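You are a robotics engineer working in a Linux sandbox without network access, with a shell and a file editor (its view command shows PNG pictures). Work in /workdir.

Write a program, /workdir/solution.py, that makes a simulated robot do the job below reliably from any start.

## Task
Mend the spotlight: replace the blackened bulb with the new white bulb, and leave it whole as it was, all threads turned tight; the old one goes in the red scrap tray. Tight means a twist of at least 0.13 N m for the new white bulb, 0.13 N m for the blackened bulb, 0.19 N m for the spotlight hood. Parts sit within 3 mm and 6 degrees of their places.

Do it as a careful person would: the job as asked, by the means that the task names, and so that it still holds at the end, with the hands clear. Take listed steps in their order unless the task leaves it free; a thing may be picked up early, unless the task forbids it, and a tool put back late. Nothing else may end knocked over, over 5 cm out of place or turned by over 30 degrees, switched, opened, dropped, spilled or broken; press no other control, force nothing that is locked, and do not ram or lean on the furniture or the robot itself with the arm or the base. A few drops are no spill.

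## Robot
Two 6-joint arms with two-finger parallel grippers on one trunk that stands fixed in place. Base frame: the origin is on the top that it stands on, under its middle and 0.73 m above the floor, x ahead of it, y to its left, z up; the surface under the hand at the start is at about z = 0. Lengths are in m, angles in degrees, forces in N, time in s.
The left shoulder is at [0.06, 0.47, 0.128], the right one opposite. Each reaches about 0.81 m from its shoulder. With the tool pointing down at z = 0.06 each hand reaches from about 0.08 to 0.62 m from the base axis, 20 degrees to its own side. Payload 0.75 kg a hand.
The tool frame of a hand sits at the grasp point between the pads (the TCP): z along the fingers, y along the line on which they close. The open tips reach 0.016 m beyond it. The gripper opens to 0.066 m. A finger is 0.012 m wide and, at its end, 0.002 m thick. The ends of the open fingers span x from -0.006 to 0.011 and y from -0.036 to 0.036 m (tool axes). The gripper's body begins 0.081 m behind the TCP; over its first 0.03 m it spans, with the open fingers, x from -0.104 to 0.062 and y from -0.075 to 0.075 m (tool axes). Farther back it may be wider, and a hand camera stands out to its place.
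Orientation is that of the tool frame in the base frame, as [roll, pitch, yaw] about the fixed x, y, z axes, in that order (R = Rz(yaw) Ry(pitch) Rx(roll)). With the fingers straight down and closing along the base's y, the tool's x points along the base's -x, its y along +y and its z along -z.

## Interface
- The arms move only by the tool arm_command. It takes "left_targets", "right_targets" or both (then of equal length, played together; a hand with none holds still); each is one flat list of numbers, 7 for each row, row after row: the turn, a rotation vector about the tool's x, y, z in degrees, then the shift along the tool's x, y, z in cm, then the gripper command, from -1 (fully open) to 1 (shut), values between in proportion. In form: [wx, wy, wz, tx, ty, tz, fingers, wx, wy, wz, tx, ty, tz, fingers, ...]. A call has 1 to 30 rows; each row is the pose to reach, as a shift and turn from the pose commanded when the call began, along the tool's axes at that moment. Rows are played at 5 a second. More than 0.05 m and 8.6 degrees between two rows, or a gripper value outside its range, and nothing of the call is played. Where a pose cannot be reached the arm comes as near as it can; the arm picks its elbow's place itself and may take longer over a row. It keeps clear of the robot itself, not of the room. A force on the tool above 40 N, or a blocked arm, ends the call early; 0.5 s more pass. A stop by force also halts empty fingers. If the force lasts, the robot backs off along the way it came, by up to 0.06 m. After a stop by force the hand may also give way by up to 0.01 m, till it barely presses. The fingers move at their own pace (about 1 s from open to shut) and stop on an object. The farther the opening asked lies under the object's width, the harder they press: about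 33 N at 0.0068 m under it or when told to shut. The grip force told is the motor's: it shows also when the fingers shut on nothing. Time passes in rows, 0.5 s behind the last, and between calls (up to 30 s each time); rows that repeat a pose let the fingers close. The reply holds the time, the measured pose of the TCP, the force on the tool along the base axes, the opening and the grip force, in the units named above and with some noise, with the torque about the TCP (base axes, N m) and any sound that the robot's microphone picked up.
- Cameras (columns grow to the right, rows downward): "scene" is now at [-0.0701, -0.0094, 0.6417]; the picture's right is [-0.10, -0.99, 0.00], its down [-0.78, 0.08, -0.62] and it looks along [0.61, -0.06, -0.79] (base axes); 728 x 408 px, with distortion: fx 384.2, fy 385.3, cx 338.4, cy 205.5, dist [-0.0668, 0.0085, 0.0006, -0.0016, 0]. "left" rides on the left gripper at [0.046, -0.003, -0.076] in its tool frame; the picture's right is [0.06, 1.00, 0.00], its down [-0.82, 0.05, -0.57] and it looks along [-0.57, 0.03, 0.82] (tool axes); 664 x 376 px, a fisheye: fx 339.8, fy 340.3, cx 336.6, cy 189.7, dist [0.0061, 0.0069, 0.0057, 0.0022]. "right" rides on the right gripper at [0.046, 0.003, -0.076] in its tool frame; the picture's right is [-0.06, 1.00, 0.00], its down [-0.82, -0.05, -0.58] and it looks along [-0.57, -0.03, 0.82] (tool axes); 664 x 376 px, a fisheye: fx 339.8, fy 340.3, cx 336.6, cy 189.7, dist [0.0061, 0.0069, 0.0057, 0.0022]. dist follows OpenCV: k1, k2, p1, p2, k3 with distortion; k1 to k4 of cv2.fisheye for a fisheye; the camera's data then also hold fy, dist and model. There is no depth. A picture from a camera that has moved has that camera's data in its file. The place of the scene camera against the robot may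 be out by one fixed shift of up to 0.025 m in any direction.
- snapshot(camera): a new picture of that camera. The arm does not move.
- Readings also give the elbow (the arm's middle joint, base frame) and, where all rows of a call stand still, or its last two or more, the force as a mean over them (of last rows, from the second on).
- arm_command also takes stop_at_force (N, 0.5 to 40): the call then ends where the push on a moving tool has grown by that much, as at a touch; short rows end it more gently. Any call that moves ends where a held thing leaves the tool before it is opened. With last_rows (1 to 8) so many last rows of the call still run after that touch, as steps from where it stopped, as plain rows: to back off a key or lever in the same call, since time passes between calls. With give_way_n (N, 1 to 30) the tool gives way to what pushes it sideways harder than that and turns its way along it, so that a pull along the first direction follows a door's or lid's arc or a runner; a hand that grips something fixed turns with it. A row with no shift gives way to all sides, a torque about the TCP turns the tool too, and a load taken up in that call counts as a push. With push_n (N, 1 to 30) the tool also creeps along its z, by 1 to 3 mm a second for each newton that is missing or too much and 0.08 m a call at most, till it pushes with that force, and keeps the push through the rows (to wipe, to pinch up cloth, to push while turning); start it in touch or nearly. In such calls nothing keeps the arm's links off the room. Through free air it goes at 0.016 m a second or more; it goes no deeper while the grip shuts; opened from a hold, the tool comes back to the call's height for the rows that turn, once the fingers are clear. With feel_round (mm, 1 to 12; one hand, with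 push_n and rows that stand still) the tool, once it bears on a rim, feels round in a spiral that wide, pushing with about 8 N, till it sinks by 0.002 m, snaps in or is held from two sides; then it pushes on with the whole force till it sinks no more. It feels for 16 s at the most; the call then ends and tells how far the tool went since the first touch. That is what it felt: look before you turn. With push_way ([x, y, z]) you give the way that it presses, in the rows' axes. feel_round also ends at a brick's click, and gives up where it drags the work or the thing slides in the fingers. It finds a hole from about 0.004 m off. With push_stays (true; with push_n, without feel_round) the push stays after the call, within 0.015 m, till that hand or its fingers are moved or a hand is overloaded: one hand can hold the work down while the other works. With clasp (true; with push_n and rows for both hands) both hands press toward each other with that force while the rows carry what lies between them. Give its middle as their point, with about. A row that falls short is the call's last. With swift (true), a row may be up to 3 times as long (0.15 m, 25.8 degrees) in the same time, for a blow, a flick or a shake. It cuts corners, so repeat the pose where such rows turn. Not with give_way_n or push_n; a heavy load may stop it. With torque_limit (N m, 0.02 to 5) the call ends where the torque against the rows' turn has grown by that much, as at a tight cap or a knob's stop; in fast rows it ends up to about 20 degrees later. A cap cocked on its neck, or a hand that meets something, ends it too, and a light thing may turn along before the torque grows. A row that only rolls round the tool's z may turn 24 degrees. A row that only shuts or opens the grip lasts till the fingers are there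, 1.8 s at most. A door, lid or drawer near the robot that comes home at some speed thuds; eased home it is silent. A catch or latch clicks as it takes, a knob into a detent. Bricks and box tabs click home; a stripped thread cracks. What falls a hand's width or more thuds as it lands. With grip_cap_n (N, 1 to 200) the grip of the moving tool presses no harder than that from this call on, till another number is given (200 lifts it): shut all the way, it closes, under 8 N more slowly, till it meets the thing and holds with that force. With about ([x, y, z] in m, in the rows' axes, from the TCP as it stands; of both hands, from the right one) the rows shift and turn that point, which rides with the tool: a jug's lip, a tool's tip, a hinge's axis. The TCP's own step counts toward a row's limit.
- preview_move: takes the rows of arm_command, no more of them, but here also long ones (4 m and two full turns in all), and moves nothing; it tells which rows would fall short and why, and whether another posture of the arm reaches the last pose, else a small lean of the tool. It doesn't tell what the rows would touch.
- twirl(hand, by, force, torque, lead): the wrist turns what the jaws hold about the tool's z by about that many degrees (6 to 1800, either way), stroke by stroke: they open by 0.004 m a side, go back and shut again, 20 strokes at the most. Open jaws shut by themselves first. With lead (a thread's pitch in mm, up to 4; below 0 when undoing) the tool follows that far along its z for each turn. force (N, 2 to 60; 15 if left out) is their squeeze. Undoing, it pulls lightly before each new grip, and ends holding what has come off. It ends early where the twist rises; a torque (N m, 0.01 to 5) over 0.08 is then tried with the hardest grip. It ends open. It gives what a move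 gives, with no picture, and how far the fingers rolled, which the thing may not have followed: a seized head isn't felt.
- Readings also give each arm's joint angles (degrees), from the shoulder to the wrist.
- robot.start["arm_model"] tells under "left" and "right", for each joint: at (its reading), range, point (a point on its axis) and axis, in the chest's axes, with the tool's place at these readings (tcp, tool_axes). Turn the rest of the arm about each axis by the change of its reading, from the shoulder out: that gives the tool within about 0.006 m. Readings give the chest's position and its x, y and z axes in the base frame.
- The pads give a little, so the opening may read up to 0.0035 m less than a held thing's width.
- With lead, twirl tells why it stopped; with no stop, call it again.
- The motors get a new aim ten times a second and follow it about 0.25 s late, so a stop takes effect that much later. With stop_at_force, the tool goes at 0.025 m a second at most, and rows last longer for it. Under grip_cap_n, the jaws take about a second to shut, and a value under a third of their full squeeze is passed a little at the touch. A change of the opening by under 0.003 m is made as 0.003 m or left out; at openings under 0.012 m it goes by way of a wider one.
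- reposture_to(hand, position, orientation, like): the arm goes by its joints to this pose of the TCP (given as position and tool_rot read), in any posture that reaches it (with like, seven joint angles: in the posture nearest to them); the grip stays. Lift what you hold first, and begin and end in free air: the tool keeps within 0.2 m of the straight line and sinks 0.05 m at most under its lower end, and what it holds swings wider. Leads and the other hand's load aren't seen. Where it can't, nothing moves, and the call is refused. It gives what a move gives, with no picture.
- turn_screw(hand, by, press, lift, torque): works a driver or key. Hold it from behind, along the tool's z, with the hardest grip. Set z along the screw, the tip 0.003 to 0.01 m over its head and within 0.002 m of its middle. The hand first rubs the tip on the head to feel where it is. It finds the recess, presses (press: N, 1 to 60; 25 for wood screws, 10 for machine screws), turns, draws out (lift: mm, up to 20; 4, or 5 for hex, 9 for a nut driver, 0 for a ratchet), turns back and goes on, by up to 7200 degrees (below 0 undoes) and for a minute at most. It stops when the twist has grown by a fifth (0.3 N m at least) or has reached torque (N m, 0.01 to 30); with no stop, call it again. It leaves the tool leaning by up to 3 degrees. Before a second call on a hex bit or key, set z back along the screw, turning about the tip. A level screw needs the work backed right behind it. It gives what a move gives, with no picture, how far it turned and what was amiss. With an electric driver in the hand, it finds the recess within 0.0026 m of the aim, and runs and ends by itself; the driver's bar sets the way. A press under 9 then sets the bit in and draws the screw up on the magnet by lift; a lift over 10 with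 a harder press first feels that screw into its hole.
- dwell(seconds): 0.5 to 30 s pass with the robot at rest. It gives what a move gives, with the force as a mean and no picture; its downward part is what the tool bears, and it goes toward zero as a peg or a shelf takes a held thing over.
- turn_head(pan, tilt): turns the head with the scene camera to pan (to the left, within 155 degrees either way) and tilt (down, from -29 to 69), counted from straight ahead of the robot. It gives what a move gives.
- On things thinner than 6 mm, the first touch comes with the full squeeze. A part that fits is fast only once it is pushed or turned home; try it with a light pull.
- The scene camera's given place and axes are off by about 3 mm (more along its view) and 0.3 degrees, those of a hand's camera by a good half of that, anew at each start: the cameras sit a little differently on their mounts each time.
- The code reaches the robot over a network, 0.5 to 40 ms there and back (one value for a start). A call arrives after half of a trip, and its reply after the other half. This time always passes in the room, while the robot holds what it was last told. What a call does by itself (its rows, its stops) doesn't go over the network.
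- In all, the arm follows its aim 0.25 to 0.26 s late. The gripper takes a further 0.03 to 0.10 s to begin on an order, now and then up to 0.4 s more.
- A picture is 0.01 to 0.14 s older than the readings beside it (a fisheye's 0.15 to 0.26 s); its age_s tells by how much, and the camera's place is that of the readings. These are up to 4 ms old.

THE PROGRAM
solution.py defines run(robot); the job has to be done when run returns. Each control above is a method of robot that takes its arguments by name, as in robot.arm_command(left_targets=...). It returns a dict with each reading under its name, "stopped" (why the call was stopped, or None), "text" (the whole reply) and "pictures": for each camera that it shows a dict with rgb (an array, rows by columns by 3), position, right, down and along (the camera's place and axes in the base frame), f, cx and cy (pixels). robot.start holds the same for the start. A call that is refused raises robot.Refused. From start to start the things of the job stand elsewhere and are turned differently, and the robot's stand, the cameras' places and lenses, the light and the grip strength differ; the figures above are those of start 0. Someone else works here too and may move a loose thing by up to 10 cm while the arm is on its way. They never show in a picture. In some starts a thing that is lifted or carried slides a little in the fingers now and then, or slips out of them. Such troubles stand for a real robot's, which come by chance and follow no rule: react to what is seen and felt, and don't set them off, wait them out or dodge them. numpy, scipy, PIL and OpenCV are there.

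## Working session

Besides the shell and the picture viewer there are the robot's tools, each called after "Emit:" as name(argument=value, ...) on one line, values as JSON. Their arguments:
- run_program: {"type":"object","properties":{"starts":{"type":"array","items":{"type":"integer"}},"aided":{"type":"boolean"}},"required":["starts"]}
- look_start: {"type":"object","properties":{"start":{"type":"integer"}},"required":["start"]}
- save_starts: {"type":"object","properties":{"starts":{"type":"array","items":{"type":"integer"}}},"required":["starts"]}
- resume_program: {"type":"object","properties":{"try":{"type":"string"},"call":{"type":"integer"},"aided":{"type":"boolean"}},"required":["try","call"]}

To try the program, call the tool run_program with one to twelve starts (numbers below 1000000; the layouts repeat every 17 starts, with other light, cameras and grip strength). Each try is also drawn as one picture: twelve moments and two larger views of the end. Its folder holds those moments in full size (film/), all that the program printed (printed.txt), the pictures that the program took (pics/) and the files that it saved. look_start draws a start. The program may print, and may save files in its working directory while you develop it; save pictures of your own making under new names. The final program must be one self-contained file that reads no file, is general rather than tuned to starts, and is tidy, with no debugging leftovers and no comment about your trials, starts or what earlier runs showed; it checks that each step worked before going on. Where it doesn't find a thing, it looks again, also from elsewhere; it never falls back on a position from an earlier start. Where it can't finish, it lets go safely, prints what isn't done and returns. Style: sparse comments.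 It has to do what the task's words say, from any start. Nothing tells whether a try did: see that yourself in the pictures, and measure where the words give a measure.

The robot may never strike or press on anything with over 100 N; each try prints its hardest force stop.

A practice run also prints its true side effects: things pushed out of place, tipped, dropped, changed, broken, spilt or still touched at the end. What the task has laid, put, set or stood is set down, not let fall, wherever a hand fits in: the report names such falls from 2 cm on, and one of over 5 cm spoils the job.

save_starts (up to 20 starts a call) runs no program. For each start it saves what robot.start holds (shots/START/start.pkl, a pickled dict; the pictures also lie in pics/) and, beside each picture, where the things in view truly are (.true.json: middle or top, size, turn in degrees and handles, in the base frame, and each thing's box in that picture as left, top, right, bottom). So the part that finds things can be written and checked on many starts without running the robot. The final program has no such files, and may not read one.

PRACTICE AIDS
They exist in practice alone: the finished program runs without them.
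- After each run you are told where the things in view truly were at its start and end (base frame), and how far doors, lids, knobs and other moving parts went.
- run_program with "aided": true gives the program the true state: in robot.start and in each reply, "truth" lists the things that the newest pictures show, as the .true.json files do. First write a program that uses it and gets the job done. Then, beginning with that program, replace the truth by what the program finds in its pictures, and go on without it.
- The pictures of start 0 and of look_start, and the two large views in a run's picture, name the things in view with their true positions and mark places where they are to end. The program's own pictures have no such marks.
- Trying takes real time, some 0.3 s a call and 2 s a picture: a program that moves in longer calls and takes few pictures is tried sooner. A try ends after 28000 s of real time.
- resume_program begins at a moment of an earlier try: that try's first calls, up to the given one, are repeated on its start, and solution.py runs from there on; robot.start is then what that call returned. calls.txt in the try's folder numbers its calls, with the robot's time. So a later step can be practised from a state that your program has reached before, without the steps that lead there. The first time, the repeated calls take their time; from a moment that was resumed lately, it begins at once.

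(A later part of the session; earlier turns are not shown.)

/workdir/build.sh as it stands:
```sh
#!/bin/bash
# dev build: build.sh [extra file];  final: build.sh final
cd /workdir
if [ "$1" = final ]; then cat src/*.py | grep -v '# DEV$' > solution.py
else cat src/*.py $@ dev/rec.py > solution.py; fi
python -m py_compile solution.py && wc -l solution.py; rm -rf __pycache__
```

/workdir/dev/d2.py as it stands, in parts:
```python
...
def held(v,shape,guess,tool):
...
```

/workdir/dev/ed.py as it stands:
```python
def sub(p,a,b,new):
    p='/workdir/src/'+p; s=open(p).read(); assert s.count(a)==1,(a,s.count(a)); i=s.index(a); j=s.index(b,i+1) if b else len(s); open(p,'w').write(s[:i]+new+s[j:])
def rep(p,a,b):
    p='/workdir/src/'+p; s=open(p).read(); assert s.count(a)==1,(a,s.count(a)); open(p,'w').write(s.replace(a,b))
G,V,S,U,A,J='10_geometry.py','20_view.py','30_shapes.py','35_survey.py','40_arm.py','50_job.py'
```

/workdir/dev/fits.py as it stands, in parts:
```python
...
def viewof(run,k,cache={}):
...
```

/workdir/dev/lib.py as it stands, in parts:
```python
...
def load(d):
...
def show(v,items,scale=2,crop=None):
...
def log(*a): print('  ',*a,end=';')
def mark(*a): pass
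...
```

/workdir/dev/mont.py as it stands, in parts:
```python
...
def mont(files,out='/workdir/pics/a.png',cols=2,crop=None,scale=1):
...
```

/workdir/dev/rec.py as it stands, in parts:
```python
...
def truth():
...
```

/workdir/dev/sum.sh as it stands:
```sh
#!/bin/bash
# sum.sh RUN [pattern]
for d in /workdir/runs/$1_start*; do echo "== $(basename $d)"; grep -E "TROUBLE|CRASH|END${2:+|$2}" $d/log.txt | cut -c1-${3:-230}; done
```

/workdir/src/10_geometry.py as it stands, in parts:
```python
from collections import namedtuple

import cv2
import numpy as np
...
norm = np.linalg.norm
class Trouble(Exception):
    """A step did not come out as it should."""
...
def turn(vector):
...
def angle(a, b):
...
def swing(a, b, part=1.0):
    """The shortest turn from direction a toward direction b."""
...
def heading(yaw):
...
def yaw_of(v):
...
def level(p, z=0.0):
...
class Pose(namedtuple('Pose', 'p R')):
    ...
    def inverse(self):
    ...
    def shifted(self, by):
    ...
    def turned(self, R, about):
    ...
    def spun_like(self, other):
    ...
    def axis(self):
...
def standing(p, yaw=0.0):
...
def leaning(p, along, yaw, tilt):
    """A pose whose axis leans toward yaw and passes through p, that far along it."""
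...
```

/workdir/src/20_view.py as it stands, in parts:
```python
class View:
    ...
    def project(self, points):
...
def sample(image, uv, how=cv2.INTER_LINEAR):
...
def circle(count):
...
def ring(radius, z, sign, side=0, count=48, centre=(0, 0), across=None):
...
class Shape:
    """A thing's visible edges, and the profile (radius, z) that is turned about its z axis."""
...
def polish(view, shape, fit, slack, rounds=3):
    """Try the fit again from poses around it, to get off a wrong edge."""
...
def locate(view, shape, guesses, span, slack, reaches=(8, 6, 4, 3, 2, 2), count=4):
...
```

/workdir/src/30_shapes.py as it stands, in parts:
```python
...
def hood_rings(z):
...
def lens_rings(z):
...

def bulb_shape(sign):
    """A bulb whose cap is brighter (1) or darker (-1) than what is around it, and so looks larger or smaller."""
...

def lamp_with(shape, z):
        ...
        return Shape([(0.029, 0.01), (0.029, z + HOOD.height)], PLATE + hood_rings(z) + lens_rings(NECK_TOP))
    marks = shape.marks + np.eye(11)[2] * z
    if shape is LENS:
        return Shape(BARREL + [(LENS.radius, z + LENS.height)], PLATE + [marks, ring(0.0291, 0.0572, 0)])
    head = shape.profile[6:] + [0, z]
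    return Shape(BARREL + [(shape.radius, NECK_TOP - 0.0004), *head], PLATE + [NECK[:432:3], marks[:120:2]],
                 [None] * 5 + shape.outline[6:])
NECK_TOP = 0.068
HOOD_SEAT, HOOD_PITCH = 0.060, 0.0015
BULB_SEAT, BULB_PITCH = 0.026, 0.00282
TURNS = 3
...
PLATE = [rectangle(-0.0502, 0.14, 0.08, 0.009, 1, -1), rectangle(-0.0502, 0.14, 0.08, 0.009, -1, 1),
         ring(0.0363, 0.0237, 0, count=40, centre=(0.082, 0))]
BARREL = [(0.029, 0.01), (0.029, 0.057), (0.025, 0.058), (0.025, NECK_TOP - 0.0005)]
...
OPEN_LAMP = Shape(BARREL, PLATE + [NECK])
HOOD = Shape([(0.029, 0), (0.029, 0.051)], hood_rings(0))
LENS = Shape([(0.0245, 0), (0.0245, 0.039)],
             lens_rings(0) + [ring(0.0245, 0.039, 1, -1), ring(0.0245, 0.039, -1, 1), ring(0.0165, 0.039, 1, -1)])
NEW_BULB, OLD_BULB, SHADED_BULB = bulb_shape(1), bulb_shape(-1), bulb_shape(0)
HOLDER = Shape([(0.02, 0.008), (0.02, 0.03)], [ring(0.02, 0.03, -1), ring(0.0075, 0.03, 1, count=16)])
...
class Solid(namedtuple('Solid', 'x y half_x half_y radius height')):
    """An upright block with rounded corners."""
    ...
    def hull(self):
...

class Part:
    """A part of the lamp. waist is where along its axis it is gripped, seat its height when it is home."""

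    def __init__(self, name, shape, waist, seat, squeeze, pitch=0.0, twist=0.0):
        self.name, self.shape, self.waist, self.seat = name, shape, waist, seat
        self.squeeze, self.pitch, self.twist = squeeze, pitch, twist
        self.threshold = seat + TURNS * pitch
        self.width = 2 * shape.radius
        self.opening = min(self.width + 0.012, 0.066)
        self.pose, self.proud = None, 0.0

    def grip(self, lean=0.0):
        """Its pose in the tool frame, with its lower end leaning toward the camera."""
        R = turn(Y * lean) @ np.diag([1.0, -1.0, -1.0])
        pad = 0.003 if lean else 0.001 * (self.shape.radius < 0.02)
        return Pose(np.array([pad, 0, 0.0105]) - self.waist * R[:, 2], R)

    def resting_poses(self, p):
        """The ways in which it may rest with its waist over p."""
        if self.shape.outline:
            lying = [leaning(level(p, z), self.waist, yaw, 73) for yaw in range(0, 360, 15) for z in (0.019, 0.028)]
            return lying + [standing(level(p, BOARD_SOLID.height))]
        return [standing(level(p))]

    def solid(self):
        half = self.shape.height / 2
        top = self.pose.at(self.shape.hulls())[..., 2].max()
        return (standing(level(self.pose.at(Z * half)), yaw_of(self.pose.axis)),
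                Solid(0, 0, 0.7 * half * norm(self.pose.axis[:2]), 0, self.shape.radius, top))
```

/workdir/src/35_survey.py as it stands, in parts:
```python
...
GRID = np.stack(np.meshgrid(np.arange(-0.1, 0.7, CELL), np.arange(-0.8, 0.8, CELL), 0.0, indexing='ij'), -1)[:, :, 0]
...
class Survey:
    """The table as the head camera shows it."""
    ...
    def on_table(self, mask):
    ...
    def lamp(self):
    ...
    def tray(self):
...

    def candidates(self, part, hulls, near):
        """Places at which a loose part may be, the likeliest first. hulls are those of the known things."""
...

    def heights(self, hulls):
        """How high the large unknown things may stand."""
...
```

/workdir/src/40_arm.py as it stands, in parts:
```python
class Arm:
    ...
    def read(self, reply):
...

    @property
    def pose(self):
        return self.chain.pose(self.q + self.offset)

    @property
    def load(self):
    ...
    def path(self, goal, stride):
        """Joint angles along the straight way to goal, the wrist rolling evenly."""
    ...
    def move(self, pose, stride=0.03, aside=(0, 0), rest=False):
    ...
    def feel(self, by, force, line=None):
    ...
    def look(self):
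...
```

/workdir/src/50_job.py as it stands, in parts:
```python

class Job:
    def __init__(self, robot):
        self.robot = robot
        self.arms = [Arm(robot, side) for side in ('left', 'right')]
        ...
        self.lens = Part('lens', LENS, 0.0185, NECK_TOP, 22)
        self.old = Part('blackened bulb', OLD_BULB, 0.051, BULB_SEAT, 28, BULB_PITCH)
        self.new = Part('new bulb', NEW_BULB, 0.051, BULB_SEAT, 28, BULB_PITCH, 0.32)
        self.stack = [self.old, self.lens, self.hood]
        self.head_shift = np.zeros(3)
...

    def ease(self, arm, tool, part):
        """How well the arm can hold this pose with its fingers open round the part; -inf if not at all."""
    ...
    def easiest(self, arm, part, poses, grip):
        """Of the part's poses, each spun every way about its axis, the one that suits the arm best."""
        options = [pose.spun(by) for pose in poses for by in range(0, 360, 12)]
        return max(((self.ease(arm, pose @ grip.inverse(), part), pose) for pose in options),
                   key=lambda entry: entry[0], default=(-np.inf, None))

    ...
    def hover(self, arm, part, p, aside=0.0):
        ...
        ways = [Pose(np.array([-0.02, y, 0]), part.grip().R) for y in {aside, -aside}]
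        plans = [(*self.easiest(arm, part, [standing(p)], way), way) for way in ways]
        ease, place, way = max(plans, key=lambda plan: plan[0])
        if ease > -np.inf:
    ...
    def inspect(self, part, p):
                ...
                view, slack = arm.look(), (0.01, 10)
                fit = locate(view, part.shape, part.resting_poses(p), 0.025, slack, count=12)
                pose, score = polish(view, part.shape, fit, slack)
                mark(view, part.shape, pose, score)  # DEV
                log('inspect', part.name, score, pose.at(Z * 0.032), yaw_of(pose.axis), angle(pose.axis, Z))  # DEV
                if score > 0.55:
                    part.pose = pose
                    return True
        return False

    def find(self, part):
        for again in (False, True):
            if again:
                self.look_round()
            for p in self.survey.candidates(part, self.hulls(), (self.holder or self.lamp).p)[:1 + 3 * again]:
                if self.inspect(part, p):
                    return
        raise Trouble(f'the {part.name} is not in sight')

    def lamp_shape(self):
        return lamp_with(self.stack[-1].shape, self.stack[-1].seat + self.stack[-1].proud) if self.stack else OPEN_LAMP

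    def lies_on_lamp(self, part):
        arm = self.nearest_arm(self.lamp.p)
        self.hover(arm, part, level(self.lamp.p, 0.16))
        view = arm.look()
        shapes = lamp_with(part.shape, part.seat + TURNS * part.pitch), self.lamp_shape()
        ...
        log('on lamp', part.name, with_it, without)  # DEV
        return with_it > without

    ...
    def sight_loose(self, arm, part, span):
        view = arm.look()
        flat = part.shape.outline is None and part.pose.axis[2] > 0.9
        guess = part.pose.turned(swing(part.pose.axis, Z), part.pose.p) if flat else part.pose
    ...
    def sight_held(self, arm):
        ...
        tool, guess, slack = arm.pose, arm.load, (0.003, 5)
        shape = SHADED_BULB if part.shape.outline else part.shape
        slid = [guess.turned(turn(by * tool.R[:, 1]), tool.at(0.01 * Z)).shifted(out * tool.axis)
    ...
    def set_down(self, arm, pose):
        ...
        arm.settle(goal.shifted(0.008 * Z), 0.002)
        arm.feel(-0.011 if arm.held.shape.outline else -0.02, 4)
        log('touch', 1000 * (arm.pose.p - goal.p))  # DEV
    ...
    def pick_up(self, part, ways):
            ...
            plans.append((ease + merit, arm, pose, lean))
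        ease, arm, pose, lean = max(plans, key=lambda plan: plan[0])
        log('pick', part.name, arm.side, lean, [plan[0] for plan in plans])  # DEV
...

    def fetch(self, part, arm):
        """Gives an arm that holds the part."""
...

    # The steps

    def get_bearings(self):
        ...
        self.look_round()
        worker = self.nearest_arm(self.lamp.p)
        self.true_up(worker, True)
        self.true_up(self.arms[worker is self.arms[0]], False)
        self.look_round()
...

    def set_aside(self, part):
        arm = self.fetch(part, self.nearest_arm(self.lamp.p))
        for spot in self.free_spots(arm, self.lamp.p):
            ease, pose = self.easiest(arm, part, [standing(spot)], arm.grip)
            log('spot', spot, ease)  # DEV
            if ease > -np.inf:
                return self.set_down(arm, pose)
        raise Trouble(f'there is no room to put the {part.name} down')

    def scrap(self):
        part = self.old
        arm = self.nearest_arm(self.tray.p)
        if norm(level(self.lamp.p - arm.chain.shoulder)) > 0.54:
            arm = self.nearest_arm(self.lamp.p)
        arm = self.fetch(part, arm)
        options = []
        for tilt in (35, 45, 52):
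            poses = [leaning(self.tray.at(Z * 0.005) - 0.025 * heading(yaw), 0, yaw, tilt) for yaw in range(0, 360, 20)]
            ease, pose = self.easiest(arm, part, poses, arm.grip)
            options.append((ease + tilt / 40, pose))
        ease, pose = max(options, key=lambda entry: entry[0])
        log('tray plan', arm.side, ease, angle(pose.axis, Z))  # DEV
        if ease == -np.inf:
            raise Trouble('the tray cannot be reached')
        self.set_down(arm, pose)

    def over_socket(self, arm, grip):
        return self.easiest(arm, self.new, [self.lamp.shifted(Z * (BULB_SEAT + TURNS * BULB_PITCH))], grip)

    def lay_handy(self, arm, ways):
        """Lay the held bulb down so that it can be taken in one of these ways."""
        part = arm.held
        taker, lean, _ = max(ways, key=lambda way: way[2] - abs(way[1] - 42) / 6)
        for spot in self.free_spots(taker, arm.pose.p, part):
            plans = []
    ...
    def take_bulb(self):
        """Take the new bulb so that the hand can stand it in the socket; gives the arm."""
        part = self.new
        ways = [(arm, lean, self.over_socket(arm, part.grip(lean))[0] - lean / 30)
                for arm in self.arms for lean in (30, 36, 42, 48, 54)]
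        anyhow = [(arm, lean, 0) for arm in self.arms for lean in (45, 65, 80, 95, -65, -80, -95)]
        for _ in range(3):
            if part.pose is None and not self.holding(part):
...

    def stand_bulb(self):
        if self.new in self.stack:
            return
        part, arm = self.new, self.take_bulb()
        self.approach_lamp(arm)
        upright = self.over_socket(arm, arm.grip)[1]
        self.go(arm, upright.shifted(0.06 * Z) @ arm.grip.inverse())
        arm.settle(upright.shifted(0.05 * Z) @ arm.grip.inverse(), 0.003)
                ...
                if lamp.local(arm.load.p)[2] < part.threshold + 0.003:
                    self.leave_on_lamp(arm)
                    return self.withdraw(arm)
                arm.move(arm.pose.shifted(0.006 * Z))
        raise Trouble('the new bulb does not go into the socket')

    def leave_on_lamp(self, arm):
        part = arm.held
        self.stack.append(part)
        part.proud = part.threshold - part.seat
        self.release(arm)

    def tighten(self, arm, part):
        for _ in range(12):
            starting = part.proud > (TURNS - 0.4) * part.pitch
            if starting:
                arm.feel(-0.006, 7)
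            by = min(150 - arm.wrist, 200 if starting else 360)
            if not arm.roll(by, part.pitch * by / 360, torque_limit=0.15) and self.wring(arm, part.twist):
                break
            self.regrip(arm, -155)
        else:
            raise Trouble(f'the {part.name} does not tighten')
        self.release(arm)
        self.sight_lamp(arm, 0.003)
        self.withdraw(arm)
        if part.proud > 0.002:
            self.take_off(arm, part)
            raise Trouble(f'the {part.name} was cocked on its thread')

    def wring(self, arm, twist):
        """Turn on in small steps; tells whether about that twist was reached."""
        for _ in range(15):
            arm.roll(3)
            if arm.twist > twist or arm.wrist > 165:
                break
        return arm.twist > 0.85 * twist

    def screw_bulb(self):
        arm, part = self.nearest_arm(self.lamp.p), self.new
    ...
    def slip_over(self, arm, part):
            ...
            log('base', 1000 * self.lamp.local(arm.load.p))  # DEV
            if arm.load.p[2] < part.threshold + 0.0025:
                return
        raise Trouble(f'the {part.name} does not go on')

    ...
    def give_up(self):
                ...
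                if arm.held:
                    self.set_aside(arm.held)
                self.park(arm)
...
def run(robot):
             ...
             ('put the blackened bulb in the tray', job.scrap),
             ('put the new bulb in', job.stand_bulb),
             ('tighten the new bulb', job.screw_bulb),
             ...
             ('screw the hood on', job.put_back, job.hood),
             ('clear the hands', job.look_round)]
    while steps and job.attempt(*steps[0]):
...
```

Emit:
run_program(starts=[9,11,12,13,14], aided=true)

```text
start 9: the program ran to its end; ended at 299 s after 209 calls; force stops 0; side effects: blown bulb was dropped, not set down; picture: runs/025_start9/film.png
truly, at the start (base frame, m): swivel spotlight middle [0.262, 0.09, 0.034], turned -89.0 degrees; frosted lens middle [0.217, 0.089, 0.099], turned -89.0 degrees; new white bulb middle [0.082, -0.048, 0.015], turned 164.0 degrees; spotlight hood middle [0.217, 0.089, 0.086], turned -89.0 degrees; dud tray top [0.162, 0.277, 0.004], turned -113.0 degrees; leaflet middle [0.496, 0.076, 0.133], turned -91.0 degrees; bulb board middle [0.163, -0.084, 0.015], turned -103.0 degrees; red scrap tray middle [0.162, 0.277, 0.015], turned -113.0 degrees
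truly, at the end (base frame, m): swivel spotlight middle [0.262, 0.09, 0.034], turned -89.0 degrees; reflector collar middle [0.271, 0.296, 0.014], turned -57.0 degrees; frosted lens middle [0.27, 0.296, 0.031], turned -55.0 degrees; new white bulb middle [0.082, -0.048, 0.015], turned 164.0 degrees; spotlight hood middle [0.202, 0.487, 0.029], turned -66.0 degrees; blackened bulb middle [0.501, 0.335, 0.015], turned -71.0 degrees; dud tray top [0.152, 0.279, 0.004], turned -109.0 degrees; yellow napkin middle [0.187, 0.692, 0.023], its own corners [[0.174, 0.702, 0.007], [0.223, 0.627, 0.005], [0.192, 0.656, 0.046], [0.2, 0.744, 0.005]], 15% lying open; red scrap tray middle [0.152, 0.279, 0.015], turned -109.0 degrees; white linen tub middle [0.2, 0.695, 0.015], turned -90.0 degrees

start 11: the program ran to its end; ended at 279 s after 188 calls; force stops 0; side effects: blown bulb was dropped, not set down; picture: runs/025_start11/film.png
truly, at the start (base frame, m): swivel spotlight middle [0.201, 0.021, 0.034], turned -69.0 degrees; frosted lens middle [0.159, 0.005, 0.099], turned -69.0 degrees; new white bulb middle [0.278, -0.204, 0.023], turned -124.0 degrees; spotlight hood middle [0.159, 0.005, 0.086], turned -69.0 degrees; dud tray top [0.286, 0.254, 0.004], turned -81.0 degrees; red scrap tray middle [0.286, 0.254, 0.015], turned -81.0 degrees; leaflet middle [0.547, -0.1, 0.133], turned -106.0 degrees; bulb board middle [0.243, -0.189, 0.015], turned -56.0 degrees
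truly, at the end (base frame, m):

start 12: the program ran to its end; ended at 297 s after 209 calls; force stops 0; side effects: blown bulb was dropped, not set down; picture: runs/025_start12/film.png
truly, at the start (base frame, m): swivel spotlight middle [0.179, -0.137, 0.034], turned -65.0 degrees; frosted lens middle [0.138, -0.156, 0.099], turned -65.0 degrees; new white bulb middle [0.211, -0.383, 0.019], turned -115.0 degrees; spotlight hood middle [0.138, -0.156, 0.086], turned -65.0 degrees; dud tray top [0.246, 0.094, 0.004], turned -94.0 degrees; yellow napkin middle [0.287, 0.492, 0.023], its own corners [[0.274, 0.502, 0.007], [0.323, 0.427, 0.005], [0.292, 0.456, 0.046], [0.3, 0.544, 0.005]], 15% lying open; white linen tub middle [0.3, 0.495, 0.015], turned -90.0 degrees; bulb board middle [0.254, -0.318, 0.015], turned -87.0 degrees; red scrap tray middle [0.246, 0.094, 0.015], turned -94.0 degrees
truly, at the end (base frame, m): swivel spotlight middle [0.179, -0.137, 0.034], turned -65.0 degrees; reflector collar middle [0.308, -0.099, 0.014], turned -100.0 degrees; frosted lens middle [0.308, -0.1, 0.031], turned -99.0 degrees; new white bulb middle [0.211, -0.383, 0.019], turned -116.0 degrees; spotlight hood middle [0.267, -0.241, 0.029], turned 24.0 degrees; blackened bulb middle [0.517, -0.399, 0.015], turned -122.0 degrees; dud tray top [0.246, 0.094, 0.004], turned -94.0 degrees; yellow napkin middle [0.287, 0.492, 0.023], its own corners [[0.274, 0.502, 0.007], [0.323, 0.427, 0.005], [0.292, 0.456, 0.046], [0.3, 0.544, 0.005]], 15% lying open; white linen tub middle [0.3, 0.495, 0.015], turned -90.0 degrees; bulb board middle [0.254, -0.318, 0.015], turned -87.0 degrees

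start 13: the program ran to its end; ended at 279 s after 185 calls; force stops 0; side effects: blown bulb was dropped, not set down; picture: runs/025_start13/film.png
truly, at the start (base frame, m): swivel spotlight middle [0.349, 0.013, 0.034], turned -91.0 degrees; frosted lens middle [0.304, 0.013, 0.099], turned -91.0 degrees; new white bulb middle [0.195, -0.236, 0.015], turned -120.0 degrees; spotlight hood middle [0.304, 0.013, 0.086], turned -91.0 degrees; dud tray top [0.296, 0.212, 0.004], turned -63.0 degrees; bulb board middle [0.225, -0.156, 0.015], turned -112.0 degrees; red scrap tray middle [0.296, 0.212, 0.015], turned -63.0 degrees; leaflet middle [0.581, 0.007, 0.133], turned -94.0 degrees
truly, at the end (base frame, m):

start 14: the program ran to its end; ended at 249 s after 169 calls; force stops 0; side effects: blown bulb was dropped, not set down; picture: runs/025_start14/film.png
truly, at the start (base frame, m): swivel spotlight middle [0.315, -0.026, 0.034], turned -69.0 degrees; frosted lens middle [0.273, -0.043, 0.099], turned -69.0 degrees; new white bulb middle [0.262, -0.157, 0.015], turned -65.0 degrees; spotlight hood middle [0.273, -0.043, 0.086], turned -69.0 degrees; dud tray top [0.235, 0.195, 0.004], turned -88.0 degrees; bulb board middle [0.229, -0.25, 0.015], turned -125.0 degrees; red scrap tray middle [0.235, 0.195, 0.015], turned -88.0 degrees; leaflet middle [0.605, -0.061, 0.133], turned -89.0 degrees
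truly, at the end (base frame, m):
```

```bash
cd /workdir && dev/sum.sh 025 "DROP|sound" 150
```

```text
== 025_start11
c90 p12 t142 DROP spotlight hood None None [0.08  0.165 0.   ]
c118 p15 t179 DROP frosted lens None None [0.08  0.165 0.   ]
c118 p15 t179 DROP reflector collar None None [0.08  0.165 0.   ]
c188 p21 t279 DROP blackened bulb None None [0.365 0.08  0.   ]
c188 p21 t279 END cpu 12.04
== 025_start12
c94 p12 t137 DROP spotlight hood [0.267 -0.241 0.029] 90 [ 0.35  -0.055  0.   ]
c128 p18 t182 DROP frosted lens [0.308 -0.1 0.031] 0 [ 0.35  -0.055  0.   ]
c142 p21 t201 DROP reflector collar [0.308 -0.099 0.014] 0 [ 0.35  -0.055  0.   ]
c209 p30 t297 DROP blackened bulb [0.517 -0.399 0.015] 73 [ 0.385 -0.375  0.   ]
c209 p30 t297 END cpu 13.86
== 025_start13
c95 p12 t145 DROP spotlight hood None None [0.145 0.09  0.   ]
c122 p15 t182 DROP frosted lens None None [0.15 0.08 0.  ]
c122 p15 t182 DROP reflector collar None None [0.15 0.08 0.  ]
c185 p21 t279 DROP blackened bulb None None [ 0.17 -0.01  0.  ]
c185 p21 t279 END cpu 12.18
== 025_start14
c99 p12 t139 DROP spotlight hood None None [ 0.13 -0.11  0.  ]
c118 p15 t168 DROP frosted lens None None [ 0.13 -0.11  0.  ]
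c118 p15 t168 DROP reflector collar None None [ 0.13 -0.11  0.  ]
c169 p21 t249 DROP blackened bulb None None [ 0.14  -0.105  0.   ]
c169 p21 t249 END cpu 12.6
== 025_start9
c105 p12 t153 DROP spotlight hood [0.202 0.487 0.029] 90 [0.315 0.255 0.   ]
c127 p15 t184 DROP frosted lens [0.27 0.296 0.031] 0 [0.31  0.265 0.   ]
c141 p18 t201 DROP reflector collar [0.271 0.296 0.014] 0 [0.31  0.265 0.   ]
c209 p27 t299 DROP blackened bulb [0.501 0.335 0.015] 73 [0.39 0.38 0.  ]
c209 p27 t299 END cpu 13.44
```

```bash
cd /workdir/dev && python fits.py 025_start11:12 21 025_start13:21 025_start14:21 025_start12:13 14 025_start9:13 14 cols=2 scale=.85
```

```text
(no output)
```

View /workdir/pics/a.png

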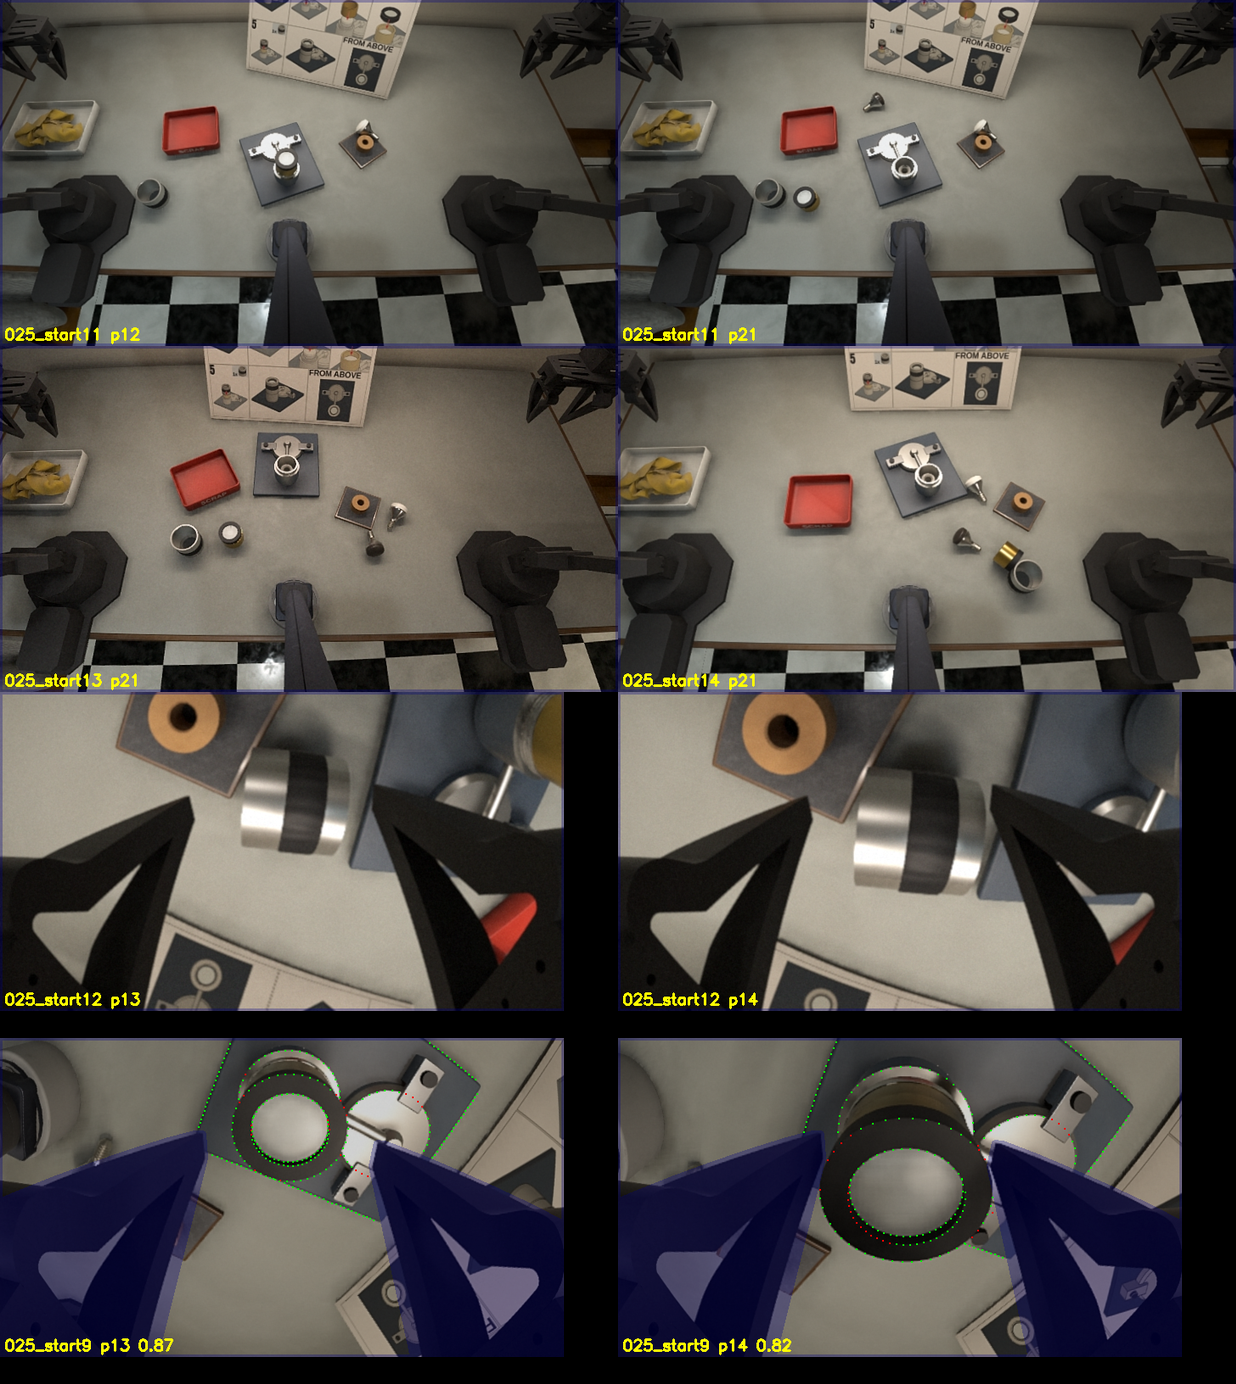

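```bash
cd /workdir && python - <<'E'
import sys; sys.path.insert(0,'dev')
from ed import *
sub(S,'HOOD = Shape([(0.029, 0)','NEW_BULB, OLD_BULB','''HOOD = Shape([(0.029, 0), (0.029, 0.051)], hood_rings(0) + [ring(0.029, -1e-4, 0), ring(0.0255, -1e-4, 0)], [0])
LENS = Shape([(0.0245, 0), (0.0245, 0.039)],
             lens_top(0) + [ring(0.0245, 0.028, -1, across=Z), ring(0.0245, -1e-4, 0), ring(0.0215, -1e-4, 0)], [0])
''')
rep(S,'''def bulb_shape(sign):''','''def lens_top(z):
    return lens_rings(z) + [ring(0.0245, z + 0.039, 1, -1), ring(0.0245, z + 0.039, -1, 1), ring(0.0165, z + 0.039, 1, -1)]


def bulb_shape(sign):''')
sub(S,'    marks = shape.marks + np.eye(11)[2] * z','    head = shape.profile','''    if shape is LENS:
        return Shape(BARREL + [(LENS.radius, z + LENS.height)], PLATE + lens_top(z) + [ring(0.0291, 0.0572, 0)])
    marks = shape.marks + np.eye(11)[2] * z
''')
sub(S,'class Part:','    def solid(self):','''class Part:
    """A round part of the lamp. waist is where along its axis it is gripped, seat its height when it is home.

    rests are the tilts at which it stays on the table, each with the height of the waist."""

    def __init__(self, name, shape, waist, seat, squeeze, pitch=0.0, twist=0.0):
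        self.name, self.shape, self.shape_in_hand, self.waist, self.seat = name, shape, shape, waist, seat
        self.squeeze, self.pitch, self.twist = squeeze, pitch, twist
        self.threshold = seat + TURNS * pitch
        self.width = 2 * shape.radius
        self.opening = min(self.width + 0.012, 0.066)
        self.rests = [(0, waist), (90, shape.radius), (180, shape.height - waist)]
        self.pose, self.proud = None, 0.0

    def grip(self, lean=0.0):
        """Its pose in the tool frame, with its lower end leaning toward the camera."""
        R = turn(Y * lean) @ np.diag([1.0, -1.0, -1.0])
        pad = 0.003 if lean else 0.001
        return Pose(np.array([pad, 0, 0.0105]) - self.waist * R[:, 2], R)

    def resting(self, p, tilt, height):
        return [leaning(level(p, height), self.waist, yaw, tilt) for yaw in range(0, 360, 15 if tilt % 180 else 360)]

    def likely_poses(self, p):
        return [pose for rest in self.rests for pose in self.resting(p, *rest)]

''')
s=open('src/'+S).read()+'''

class Bulb(Part):
    def __init__(self, name, shape):
        super().__init__(name, shape, 0.051, BULB_SEAT, 28, BULB_PITCH, 0.32)
        self.shape_in_hand, self.rests = SHADED_BULB, [(74, 0.02)]

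    def likely_poses(self, p):
        return super().likely_poses(p) + self.resting(p, 74, 0.028) + self.resting(p, 0, 0.059) + self.resting(p, 160, 0.016)
'''
open('src/'+S,'w').write(s)
rep(S,'''        half = self.shape.height / 2
        top = self.pose.at(self.shape.hulls())[..., 2].max()
        return (standing(level(self.pose.at(Z * half)), yaw_of(self.pose.axis)),
                Solid(0, 0, 0.7 * half * norm(self.pose.axis[:2]), 0, self.shape.radius, top))''','''        half = self.shape.height / 2
        top = self.pose.at(self.shape.hulls())[..., 2].max()
        return (standing(level(self.pose.at(Z * half)), yaw_of(self.pose.axis)),
                Solid(0, 0, 0.7 * half * norm(self.pose.axis[:2]), 0, self.shape.radius, top))''')
sub(U,'    def candidates(self','    def heights(','''    def strays(self, hulls):
        """Places of small things that are none of the known ones, whose hulls are given."""
        unknown = self.unknown(hulls)
        bright = ndimage.binary_opening((np.abs(self.red - self.blue) < 0.25) & (self.light > 0.1))
        found = self.places(ndimage.binary_opening(unknown, iterations=6), 150, 5000) + self.places(bright, 30, 1500)
        return [p for p in found
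                if sample(np.float32(unknown), self.view.project(level(p) + 0.075 * circle(24))).mean() < 0.45]

    def candidates(self, part, places, near):
        """Where round these places a loose part may be, the likeliest first."""
        fits = [locate(self.view, part.shape, part.likely_poses(p), 0.022, (0.002, 8), (3, 2, 2), 10) for p in places]
        found = []
        for pose, score in sorted(fits, key=lambda fit: 0.3 * norm(fit[0].p - near) - fit[1]):
            p = pose.at(Z * part.waist)
            if score > 0.2 and all(norm(p - other) > 0.02 for other in found):
                found.append(p)
                log('candidate', score, p) if len(found) < 5 else 0  # DEV
        return found

    def tray_moved(self, tray):
        near, at = (self.view.covered([tray.at(Solid(0, 0, 0.07, 0.06, rim, 0.03).hull())]) for rim in (0.1, 0.012))
        log('tray outside', (self.scarlet & near & ~at).sum())  # DEV
        return (self.scarlet & near & ~at).sum() > 150

    def tray_filled(self, tray):
        inside = self.view.covered([tray.at(Solid(0, 0, 0.058, 0.048, 0, 0.002).hull() + 0.022 * Z)], 1)
        log('tray filled', ndimage.binary_opening(inside & ~self.scarlet, iterations=2).sum())  # DEV
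        return ndimage.binary_opening(inside & ~self.scarlet, iterations=2).sum() > 50

''')

# job
rep(J,'''        self.old = Part('blackened bulb', OLD_BULB, 0.051, BULB_SEAT, 28, BULB_PITCH)
        self.new = Part('new bulb', NEW_BULB, 0.051, BULB_SEAT, 28, BULB_PITCH, 0.32)
''','''        self.old, self.new = Bulb('blackened bulb', OLD_BULB), Bulb('new bulb', NEW_BULB)
''')
rep(J,'part.resting_poses(p)','part.likely_poses(p)')
rep(J,'''                    part.pose = pose
                    return True''','''                    part.pose = pose.spun_like(part.pose or pose)
                    return True''')
sub(J,'    def find(self, part):','    def lamp_shape(','''    def find(self, part):
        """Look at the likeliest place; if it isn't there, look round again and go through the whole table."""
        for thorough in (False, True):
            if thorough:
                self.look_round()
            places = self.survey.strays(self.hulls())
            if thorough:
                places += self.survey.clutter(self.heights)
            for p in self.survey.candidates(part, places, self.lamp.p)[:6 if thorough else 2]:
                if self.inspect(part, p):
                    return
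        raise Trouble(f'the {part.name} is not in sight')

''')
rep(U,'''    def candidates(self, part, places''','''    def clutter(self, heights):
        """Places all over whatever is low and not bare table."""
        covered = ndimage.uniform_filter(self.on_table(~self.bare), 8) > 0.3
        within = (GRID[..., 0] > -0.03) & (GRID[..., 0] < 0.56) & (np.abs(GRID[..., 1]) < 0.55)
        return list(GRID[::8, ::8][(covered & within & (heights < 0.05))[::8, ::8]])

    def candidates(self, part, places''')
sub(J,'        flat = part.shape.outline is None','        mark(view, part.shape, pose, score)  # DEV\n        log(\'sight\'','''        flat = not isinstance(part, Bulb) and angle(part.pose.axis, Z) < 6
        guess = part.pose.turned(swing(part.pose.axis, Z), part.pose.at(Z * part.waist)) if flat else part.pose
        pose, score = locate(view, part.shape, [guess], span, (0.004, 0.1 if flat else 5))
''')
rep(J,'shape = SHADED_BULB if part.shape.outline else part.shape','shape = part.shape_in_hand')
rep(J,'arm.feel(-0.011 if arm.held.shape.outline else -0.02, 4)','arm.feel(-0.014 if isinstance(arm.held, Bulb) else -0.02, 4)')
rep(J,'''        options = [pose.spun(by) for pose in poses for by in range(0, 360, 12)]
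        return max(((self.ease(arm, pose @ grip.inverse(), part), pose) for pose in options),
                   key=lambda entry: entry[0], default=(-np.inf, None))''','''        options = [(pose.spun(by), 0.05 * (by == 0)) for pose in poses for by in range(0, 360, 12)]
        return best_plan((self.ease(arm, pose @ grip.inverse(), part) + bonus, pose) for pose, bonus in options)''')
rep(J,'''

class Job:''','''

def best_plan(plans):
    return max(plans, key=lambda plan: plan[0])


class Job:''')
rep(J,'''        plans = [(*self.easiest(arm, part, [standing(p)], way), way) for way in ways]
        ease, place, way = max(plans, key=lambda plan: plan[0])''','''        ease, place, way = best_plan((*self.easiest(arm, part, [standing(p)], way), way) for way in ways)''')
rep(J,'ease, arm, pose, lean = max(plans, key=lambda plan: plan[0])','ease, arm, pose, lean = best_plan(plans)')
sub(J,'    def fetch(self, part, arm):','    # The steps','''    def put_down(self, arm, taker):
        """Put the held part on the table, as nearly upright as it will go, where taker gets at it well."""
        part = arm.held
        spots = list(self.free_spots(taker, arm.pose.p, part))
        for (tilt, height), spot in product(part.rests, spots):
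            plans, next_grip = [], part.grip(max(tilt - 38, 0))
            for pose in part.resting(spot, tilt, height):
                ease, spun = self.easiest(arm, part, [pose], arm.grip)
                plans.append((ease + 2 * self.easiest(taker, part, [pose], next_grip)[0], spun))
            ease, pose = best_plan(plans)
            log('spot', tilt, spot, ease)  # DEV
            if ease > -np.inf:
                self.set_down(arm, pose)
                if not self.inspect(part, spot):
                    part.pose = None
                return
        raise Trouble(f'there is no room to put the {part.name} down')

    def fetch(self, part, ways, suits):
        """Gives an arm that holds the part in a grip that suits, putting it down between grips if need be."""
        taker = max(ways, key=lambda way: way[2])[0]
        anyhow = [(arm, side * lean, -lean / 30) for arm in self.arms for side in (1, -1)
                  for lean in (0, 38, 45, 52, 65, 80, 95, 128, 135, 142, 180)]
        for _ in range(5):
            if part in self.stack:
                self.take_off(taker if norm(level(self.lamp.p - taker.chain.shoulder)) < 0.54 else self.worker, part)
            if part.pose is None and not self.holding(part):
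                self.find(part)
            arm = self.holding(part) or self.pick_up(part, ways) or self.pick_up(part, anyhow)
            if arm is None:
                break
            if suits(arm):
                return arm
            self.put_down(arm, taker)
        raise Trouble(f'the {part.name} cannot be taken')

''')
rep(J,'''    def ease(self, arm, tool, part):''','''    @property
    def worker(self):
        return self.nearest_arm(self.lamp.p)

    def ease(self, arm, tool, part):''')
sub(J,'    def set_aside(self, part):','    def stand_bulb(','''    def set_aside(self, part):
        if part in self.stack or self.holding(part):
            self.put_down(self.fetch(part, [(self.worker, 0, 0)], lambda arm: True), self.worker)
        if part.pose is None:
            self.find(part)

    def into_tray(self, arm):
        """The best way for the arm to lay the bulb in the tray."""
        plans = []
        for tilt in (35, 45, 52, 72):
            poses = [leaning(self.tray.at(Z * tilt / 8000) - 0.025 * heading(yaw), 0, yaw, tilt)
                     for yaw in range(0, 360, 20)]
            ease, pose = self.easiest(arm, self.old, poses, arm.grip)
            plans.append((ease + tilt / 40, pose))
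        log('tray plan', arm.side, [plan[0] for plan in plans])  # DEV
        return best_plan(plans)

    def scrap(self):
        ways = [(self.nearest_arm(self.tray.p), lean, 0) for lean in (45, 65, 80)]
        arm = self.fetch(self.old, ways, lambda arm: self.into_tray(arm)[0] > -np.inf)
        pose = self.into_tray(arm)[1]
        self.go(arm, arm.above(pose @ arm.grip.inverse()))
        if self.glance().tray_moved(self.tray):
            raise Trouble('the tray has been moved')
        self.set_down(arm, pose)
        self.old.pose = None
        self.look_round()
        if not self.survey.tray_filled(self.tray):
            raise Trouble('the blackened bulb is not in the tray')

    def over_socket(self, arm, grip):
        return self.easiest(arm, self.new, [self.lamp.shifted(Z * self.new.threshold)], grip)

''')
rep(J,'''        part, arm = self.new, self.take_bulb()
''','''        part = self.new
        ways = [(arm, lean, self.over_socket(arm, part.grip(lean))[0] - abs(lean - 36) / 30)
                for arm in self.arms for lean in (30, 36, 42, 48, 54)]
        arm = self.fetch(part, ways, lambda arm: arm.grip.p[0] > 0.015 and self.over_socket(arm, arm.grip)[0] > -np.inf)
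''')
rep(J,'''        upright = self.over_socket(arm, arm.grip)[1]
''','''        ease, upright = self.over_socket(arm, arm.grip)
        if ease == -np.inf:
            raise Trouble('the new bulb has slid in the fingers')
''')
sub(J,'                    self.leave_on_lamp(arm)\n','                arm.move(arm.pose.shifted(0.006','''                    return self.leave_on_lamp(arm)
''')
sub(J,'    def leave_on_lamp(self, arm):','    def wring(','''    def leave_on_lamp(self, arm):
        part = arm.held
        self.stack.append(part)
        part.proud = part.threshold - part.seat
        self.release(arm)
        self.withdraw(arm)

    def check_seat(self, part):
        arm = self.worker
        self.go(arm, self.over_lamp(arm, part.seat + 0.045, arm.wrist) @ part.grip().inverse())
        self.sight_lamp(arm, 0.005)
        if part.proud > 0.002:
            self.take_off(arm, part)
            raise Trouble(f'the {part.name} did not sit on its seat')

    def tighten(self, part):
        arm = self.worker
        self.grasp(arm, part, self.over_lamp(arm, part.seat + part.proud, -50))
        for _ in range(12):
            starting = part.proud > (TURNS - 0.4) * part.pitch
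            if starting:
                arm.feel(-0.006, 7)
            by = min(150 - arm.wrist, 200 if starting else 360)
            if not arm.roll(by, part.pitch * by / 360, torque_limit=0.15) and self.wring(arm, part.twist):
                self.release(arm)
                return self.withdraw(arm)
            self.regrip(arm, -155)
        raise Trouble(f'the {part.name} does not tighten')

''')
sub(J,'    def screw_bulb(self):','        self.approach_lamp(arm)\n        top =','''    def mount(self, part):
        if part not in self.stack:
            (self.stand_bulb if part is self.new else self.slip_over)(part)
        if part.pitch:
            self.tighten(part)
        self.check_seat(part)

    def slip_over(self, part):
        """Lower the part over the lamp's uppermost one, trying a little aside where it catches."""
        arm = self.fetch(part, [(self.worker, 0, 0)], lambda arm: arm is self.worker and angle(arm.grip.axis, -Z) < 20)
''')
rep(J,'''    def stand_bulb(self):
        if self.new in self.stack:
            return
        part = self.new
''','''    def stand_bulb(self, part):
''')
rep(J,'''            if arm.load.p[2] < part.threshold + 0.0025:
                return
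''','''            if arm.load.p[2] < part.threshold + 0.0025:
                return self.leave_on_lamp(arm)
''')
sub(J,"             ('put the new bulb in'","             ('clear the hands'",'''             ('screw the new bulb in', job.mount, job.new),
             ('put the lens back', job.mount, job.lens),
             ('screw the hood on', job.mount, job.hood),
''')
rep(J,'self.set_aside(arm.held)','self.put_down(arm, arm)')
rep(J,'''        arm = self.nearest_arm(self.lamp.p)
        self.hover(arm, part, level(self.lamp.p, 0.16))
        view = arm.look()''','''        self.hover(self.worker, part, level(self.lamp.p, 0.16))
        view = self.worker.look()''')
rep(J,'''        worker = self.nearest_arm(self.lamp.p)
        self.true_up(worker, True)
        self.true_up(self.arms[worker is self.arms[0]], False)''','''        worker = self.worker
        self.true_up(worker, True)
        self.true_up(self.arms[worker is self.arms[0]], False)''')
rep(J,'return with_it > without','return with_it > max(without, 0.55)')
rep(G,'from collections import namedtuple\n','from collections import namedtuple\nfrom itertools import product\n')
E
./build.sh; cd dev; cat > d3.py <<'E'
from fits import *
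import lib
def scenes(run): return [k for k,x in enumerate([x for x in load(run) if x[0]=='snapshot']) if x[1]['camera']=='scene']
for s in (0,1,2,3,6,7,8):
    run=f'024_start{s}'; K=scenes(run); print(run,end=' ')
    for k in (K[0],K[-1]):
        S=Survey(viewof(run,k)); T=S.tray(); S.tray_moved(T); S.tray_filled(T)
    print()
out=[]
hood=Part('hood', HOOD, 0.0305, HOOD_SEAT, 33, HOOD_PITCH, 0.42); lens=Part('lens', LENS, 0.0185, NECK_TOP, 22)
for run,k,part,name in [('024_start0',44,hood,'spotlight hood'),('024_start0',45,hood,'spotlight hood'),('025_start12',13,hood,'spotlight hood'),('025_start12',15,hood,'spotlight hood'),('025_start12',19,lens,'frosted lens'),('025_start9',18,lens,'frosted lens')]:
    v=viewof(run,k); p=np.array(v.truth[name]['centre']); slack=(0.01,10)
    P,sc=polish(v,part.shape,locate(v,part.shape,part.likely_poses(p),0.025,slack,count=12),slack); o=lens if part is hood else hood
    print(run,k,round(sc,2),P.at(Z*part.waist).round(3),round(angle(P.axis,Z)),'other',round(polish(v,o.shape,locate(v,o.shape,o.likely_poses(p),0.025,slack,count=12),slack)[1],2))
    u=v.project(P.at(Z*.025)).astype(int).clip(90,[570,280]); out.append(show(v,[(part.shape,P)],2,(u[0]-90,u[1]-90,u[0]+90,u[1]+90)))
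mont(out,cols=3,scale=1)
E
python d3.py
```

```text
1517 solution.py
024_start0    tray [0.148 0.13 ];   tray outside 0;   tray filled 0;   tray [0.148 0.13 ];   tray outside 0;   tray filled 281;
024_start1    tray [0.148 0.132];   tray outside 0;   tray filled 0;   tray [0.148 0.132];   tray outside 0;   tray filled 202;
024_start2    tray [0.132 0.142];   tray outside 0;   tray filled 0;   tray [0.132 0.141];   tray outside 0;   tray filled 284;
024_start3    tray [0.132 0.143];   tray outside 0;   tray filled 0;   tray [0.131 0.143];   tray outside 0;   tray filled 254;
024_start6    tray [0.152 0.126];   tray outside 0;   tray filled 0;   tray [0.151 0.126];   tray outside 0;   tray filled 283;
024_start7    tray [0.133 0.149];   tray outside 0;   tray filled 0;   tray [0.133 0.148];   tray outside 0;   tray filled 136;
024_start8    tray [0.131 0.142];   tray outside 0;   tray filled 0;   tray [0.131 0.141];   tray outside 0;   tray filled 217;
024_start0 44 0.6 [ 0.504 -0.291  0.02 ] 179 other 0.46
024_start0 45 0.66 [ 0.503 -0.291  0.02 ] 179 other 0.57
025_start12 13 0.6 [ 0.267 -0.229  0.025] 90 other 0.43
025_start12 15 0.46 [ 0.267 -0.231  0.025] 90 other 0.32
025_start12 19 0.81 [ 0.308 -0.092  0.009] 1 other 0.35
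025_start9 18 0.55 [0.274 0.293 0.019] 1 other 0.26
```

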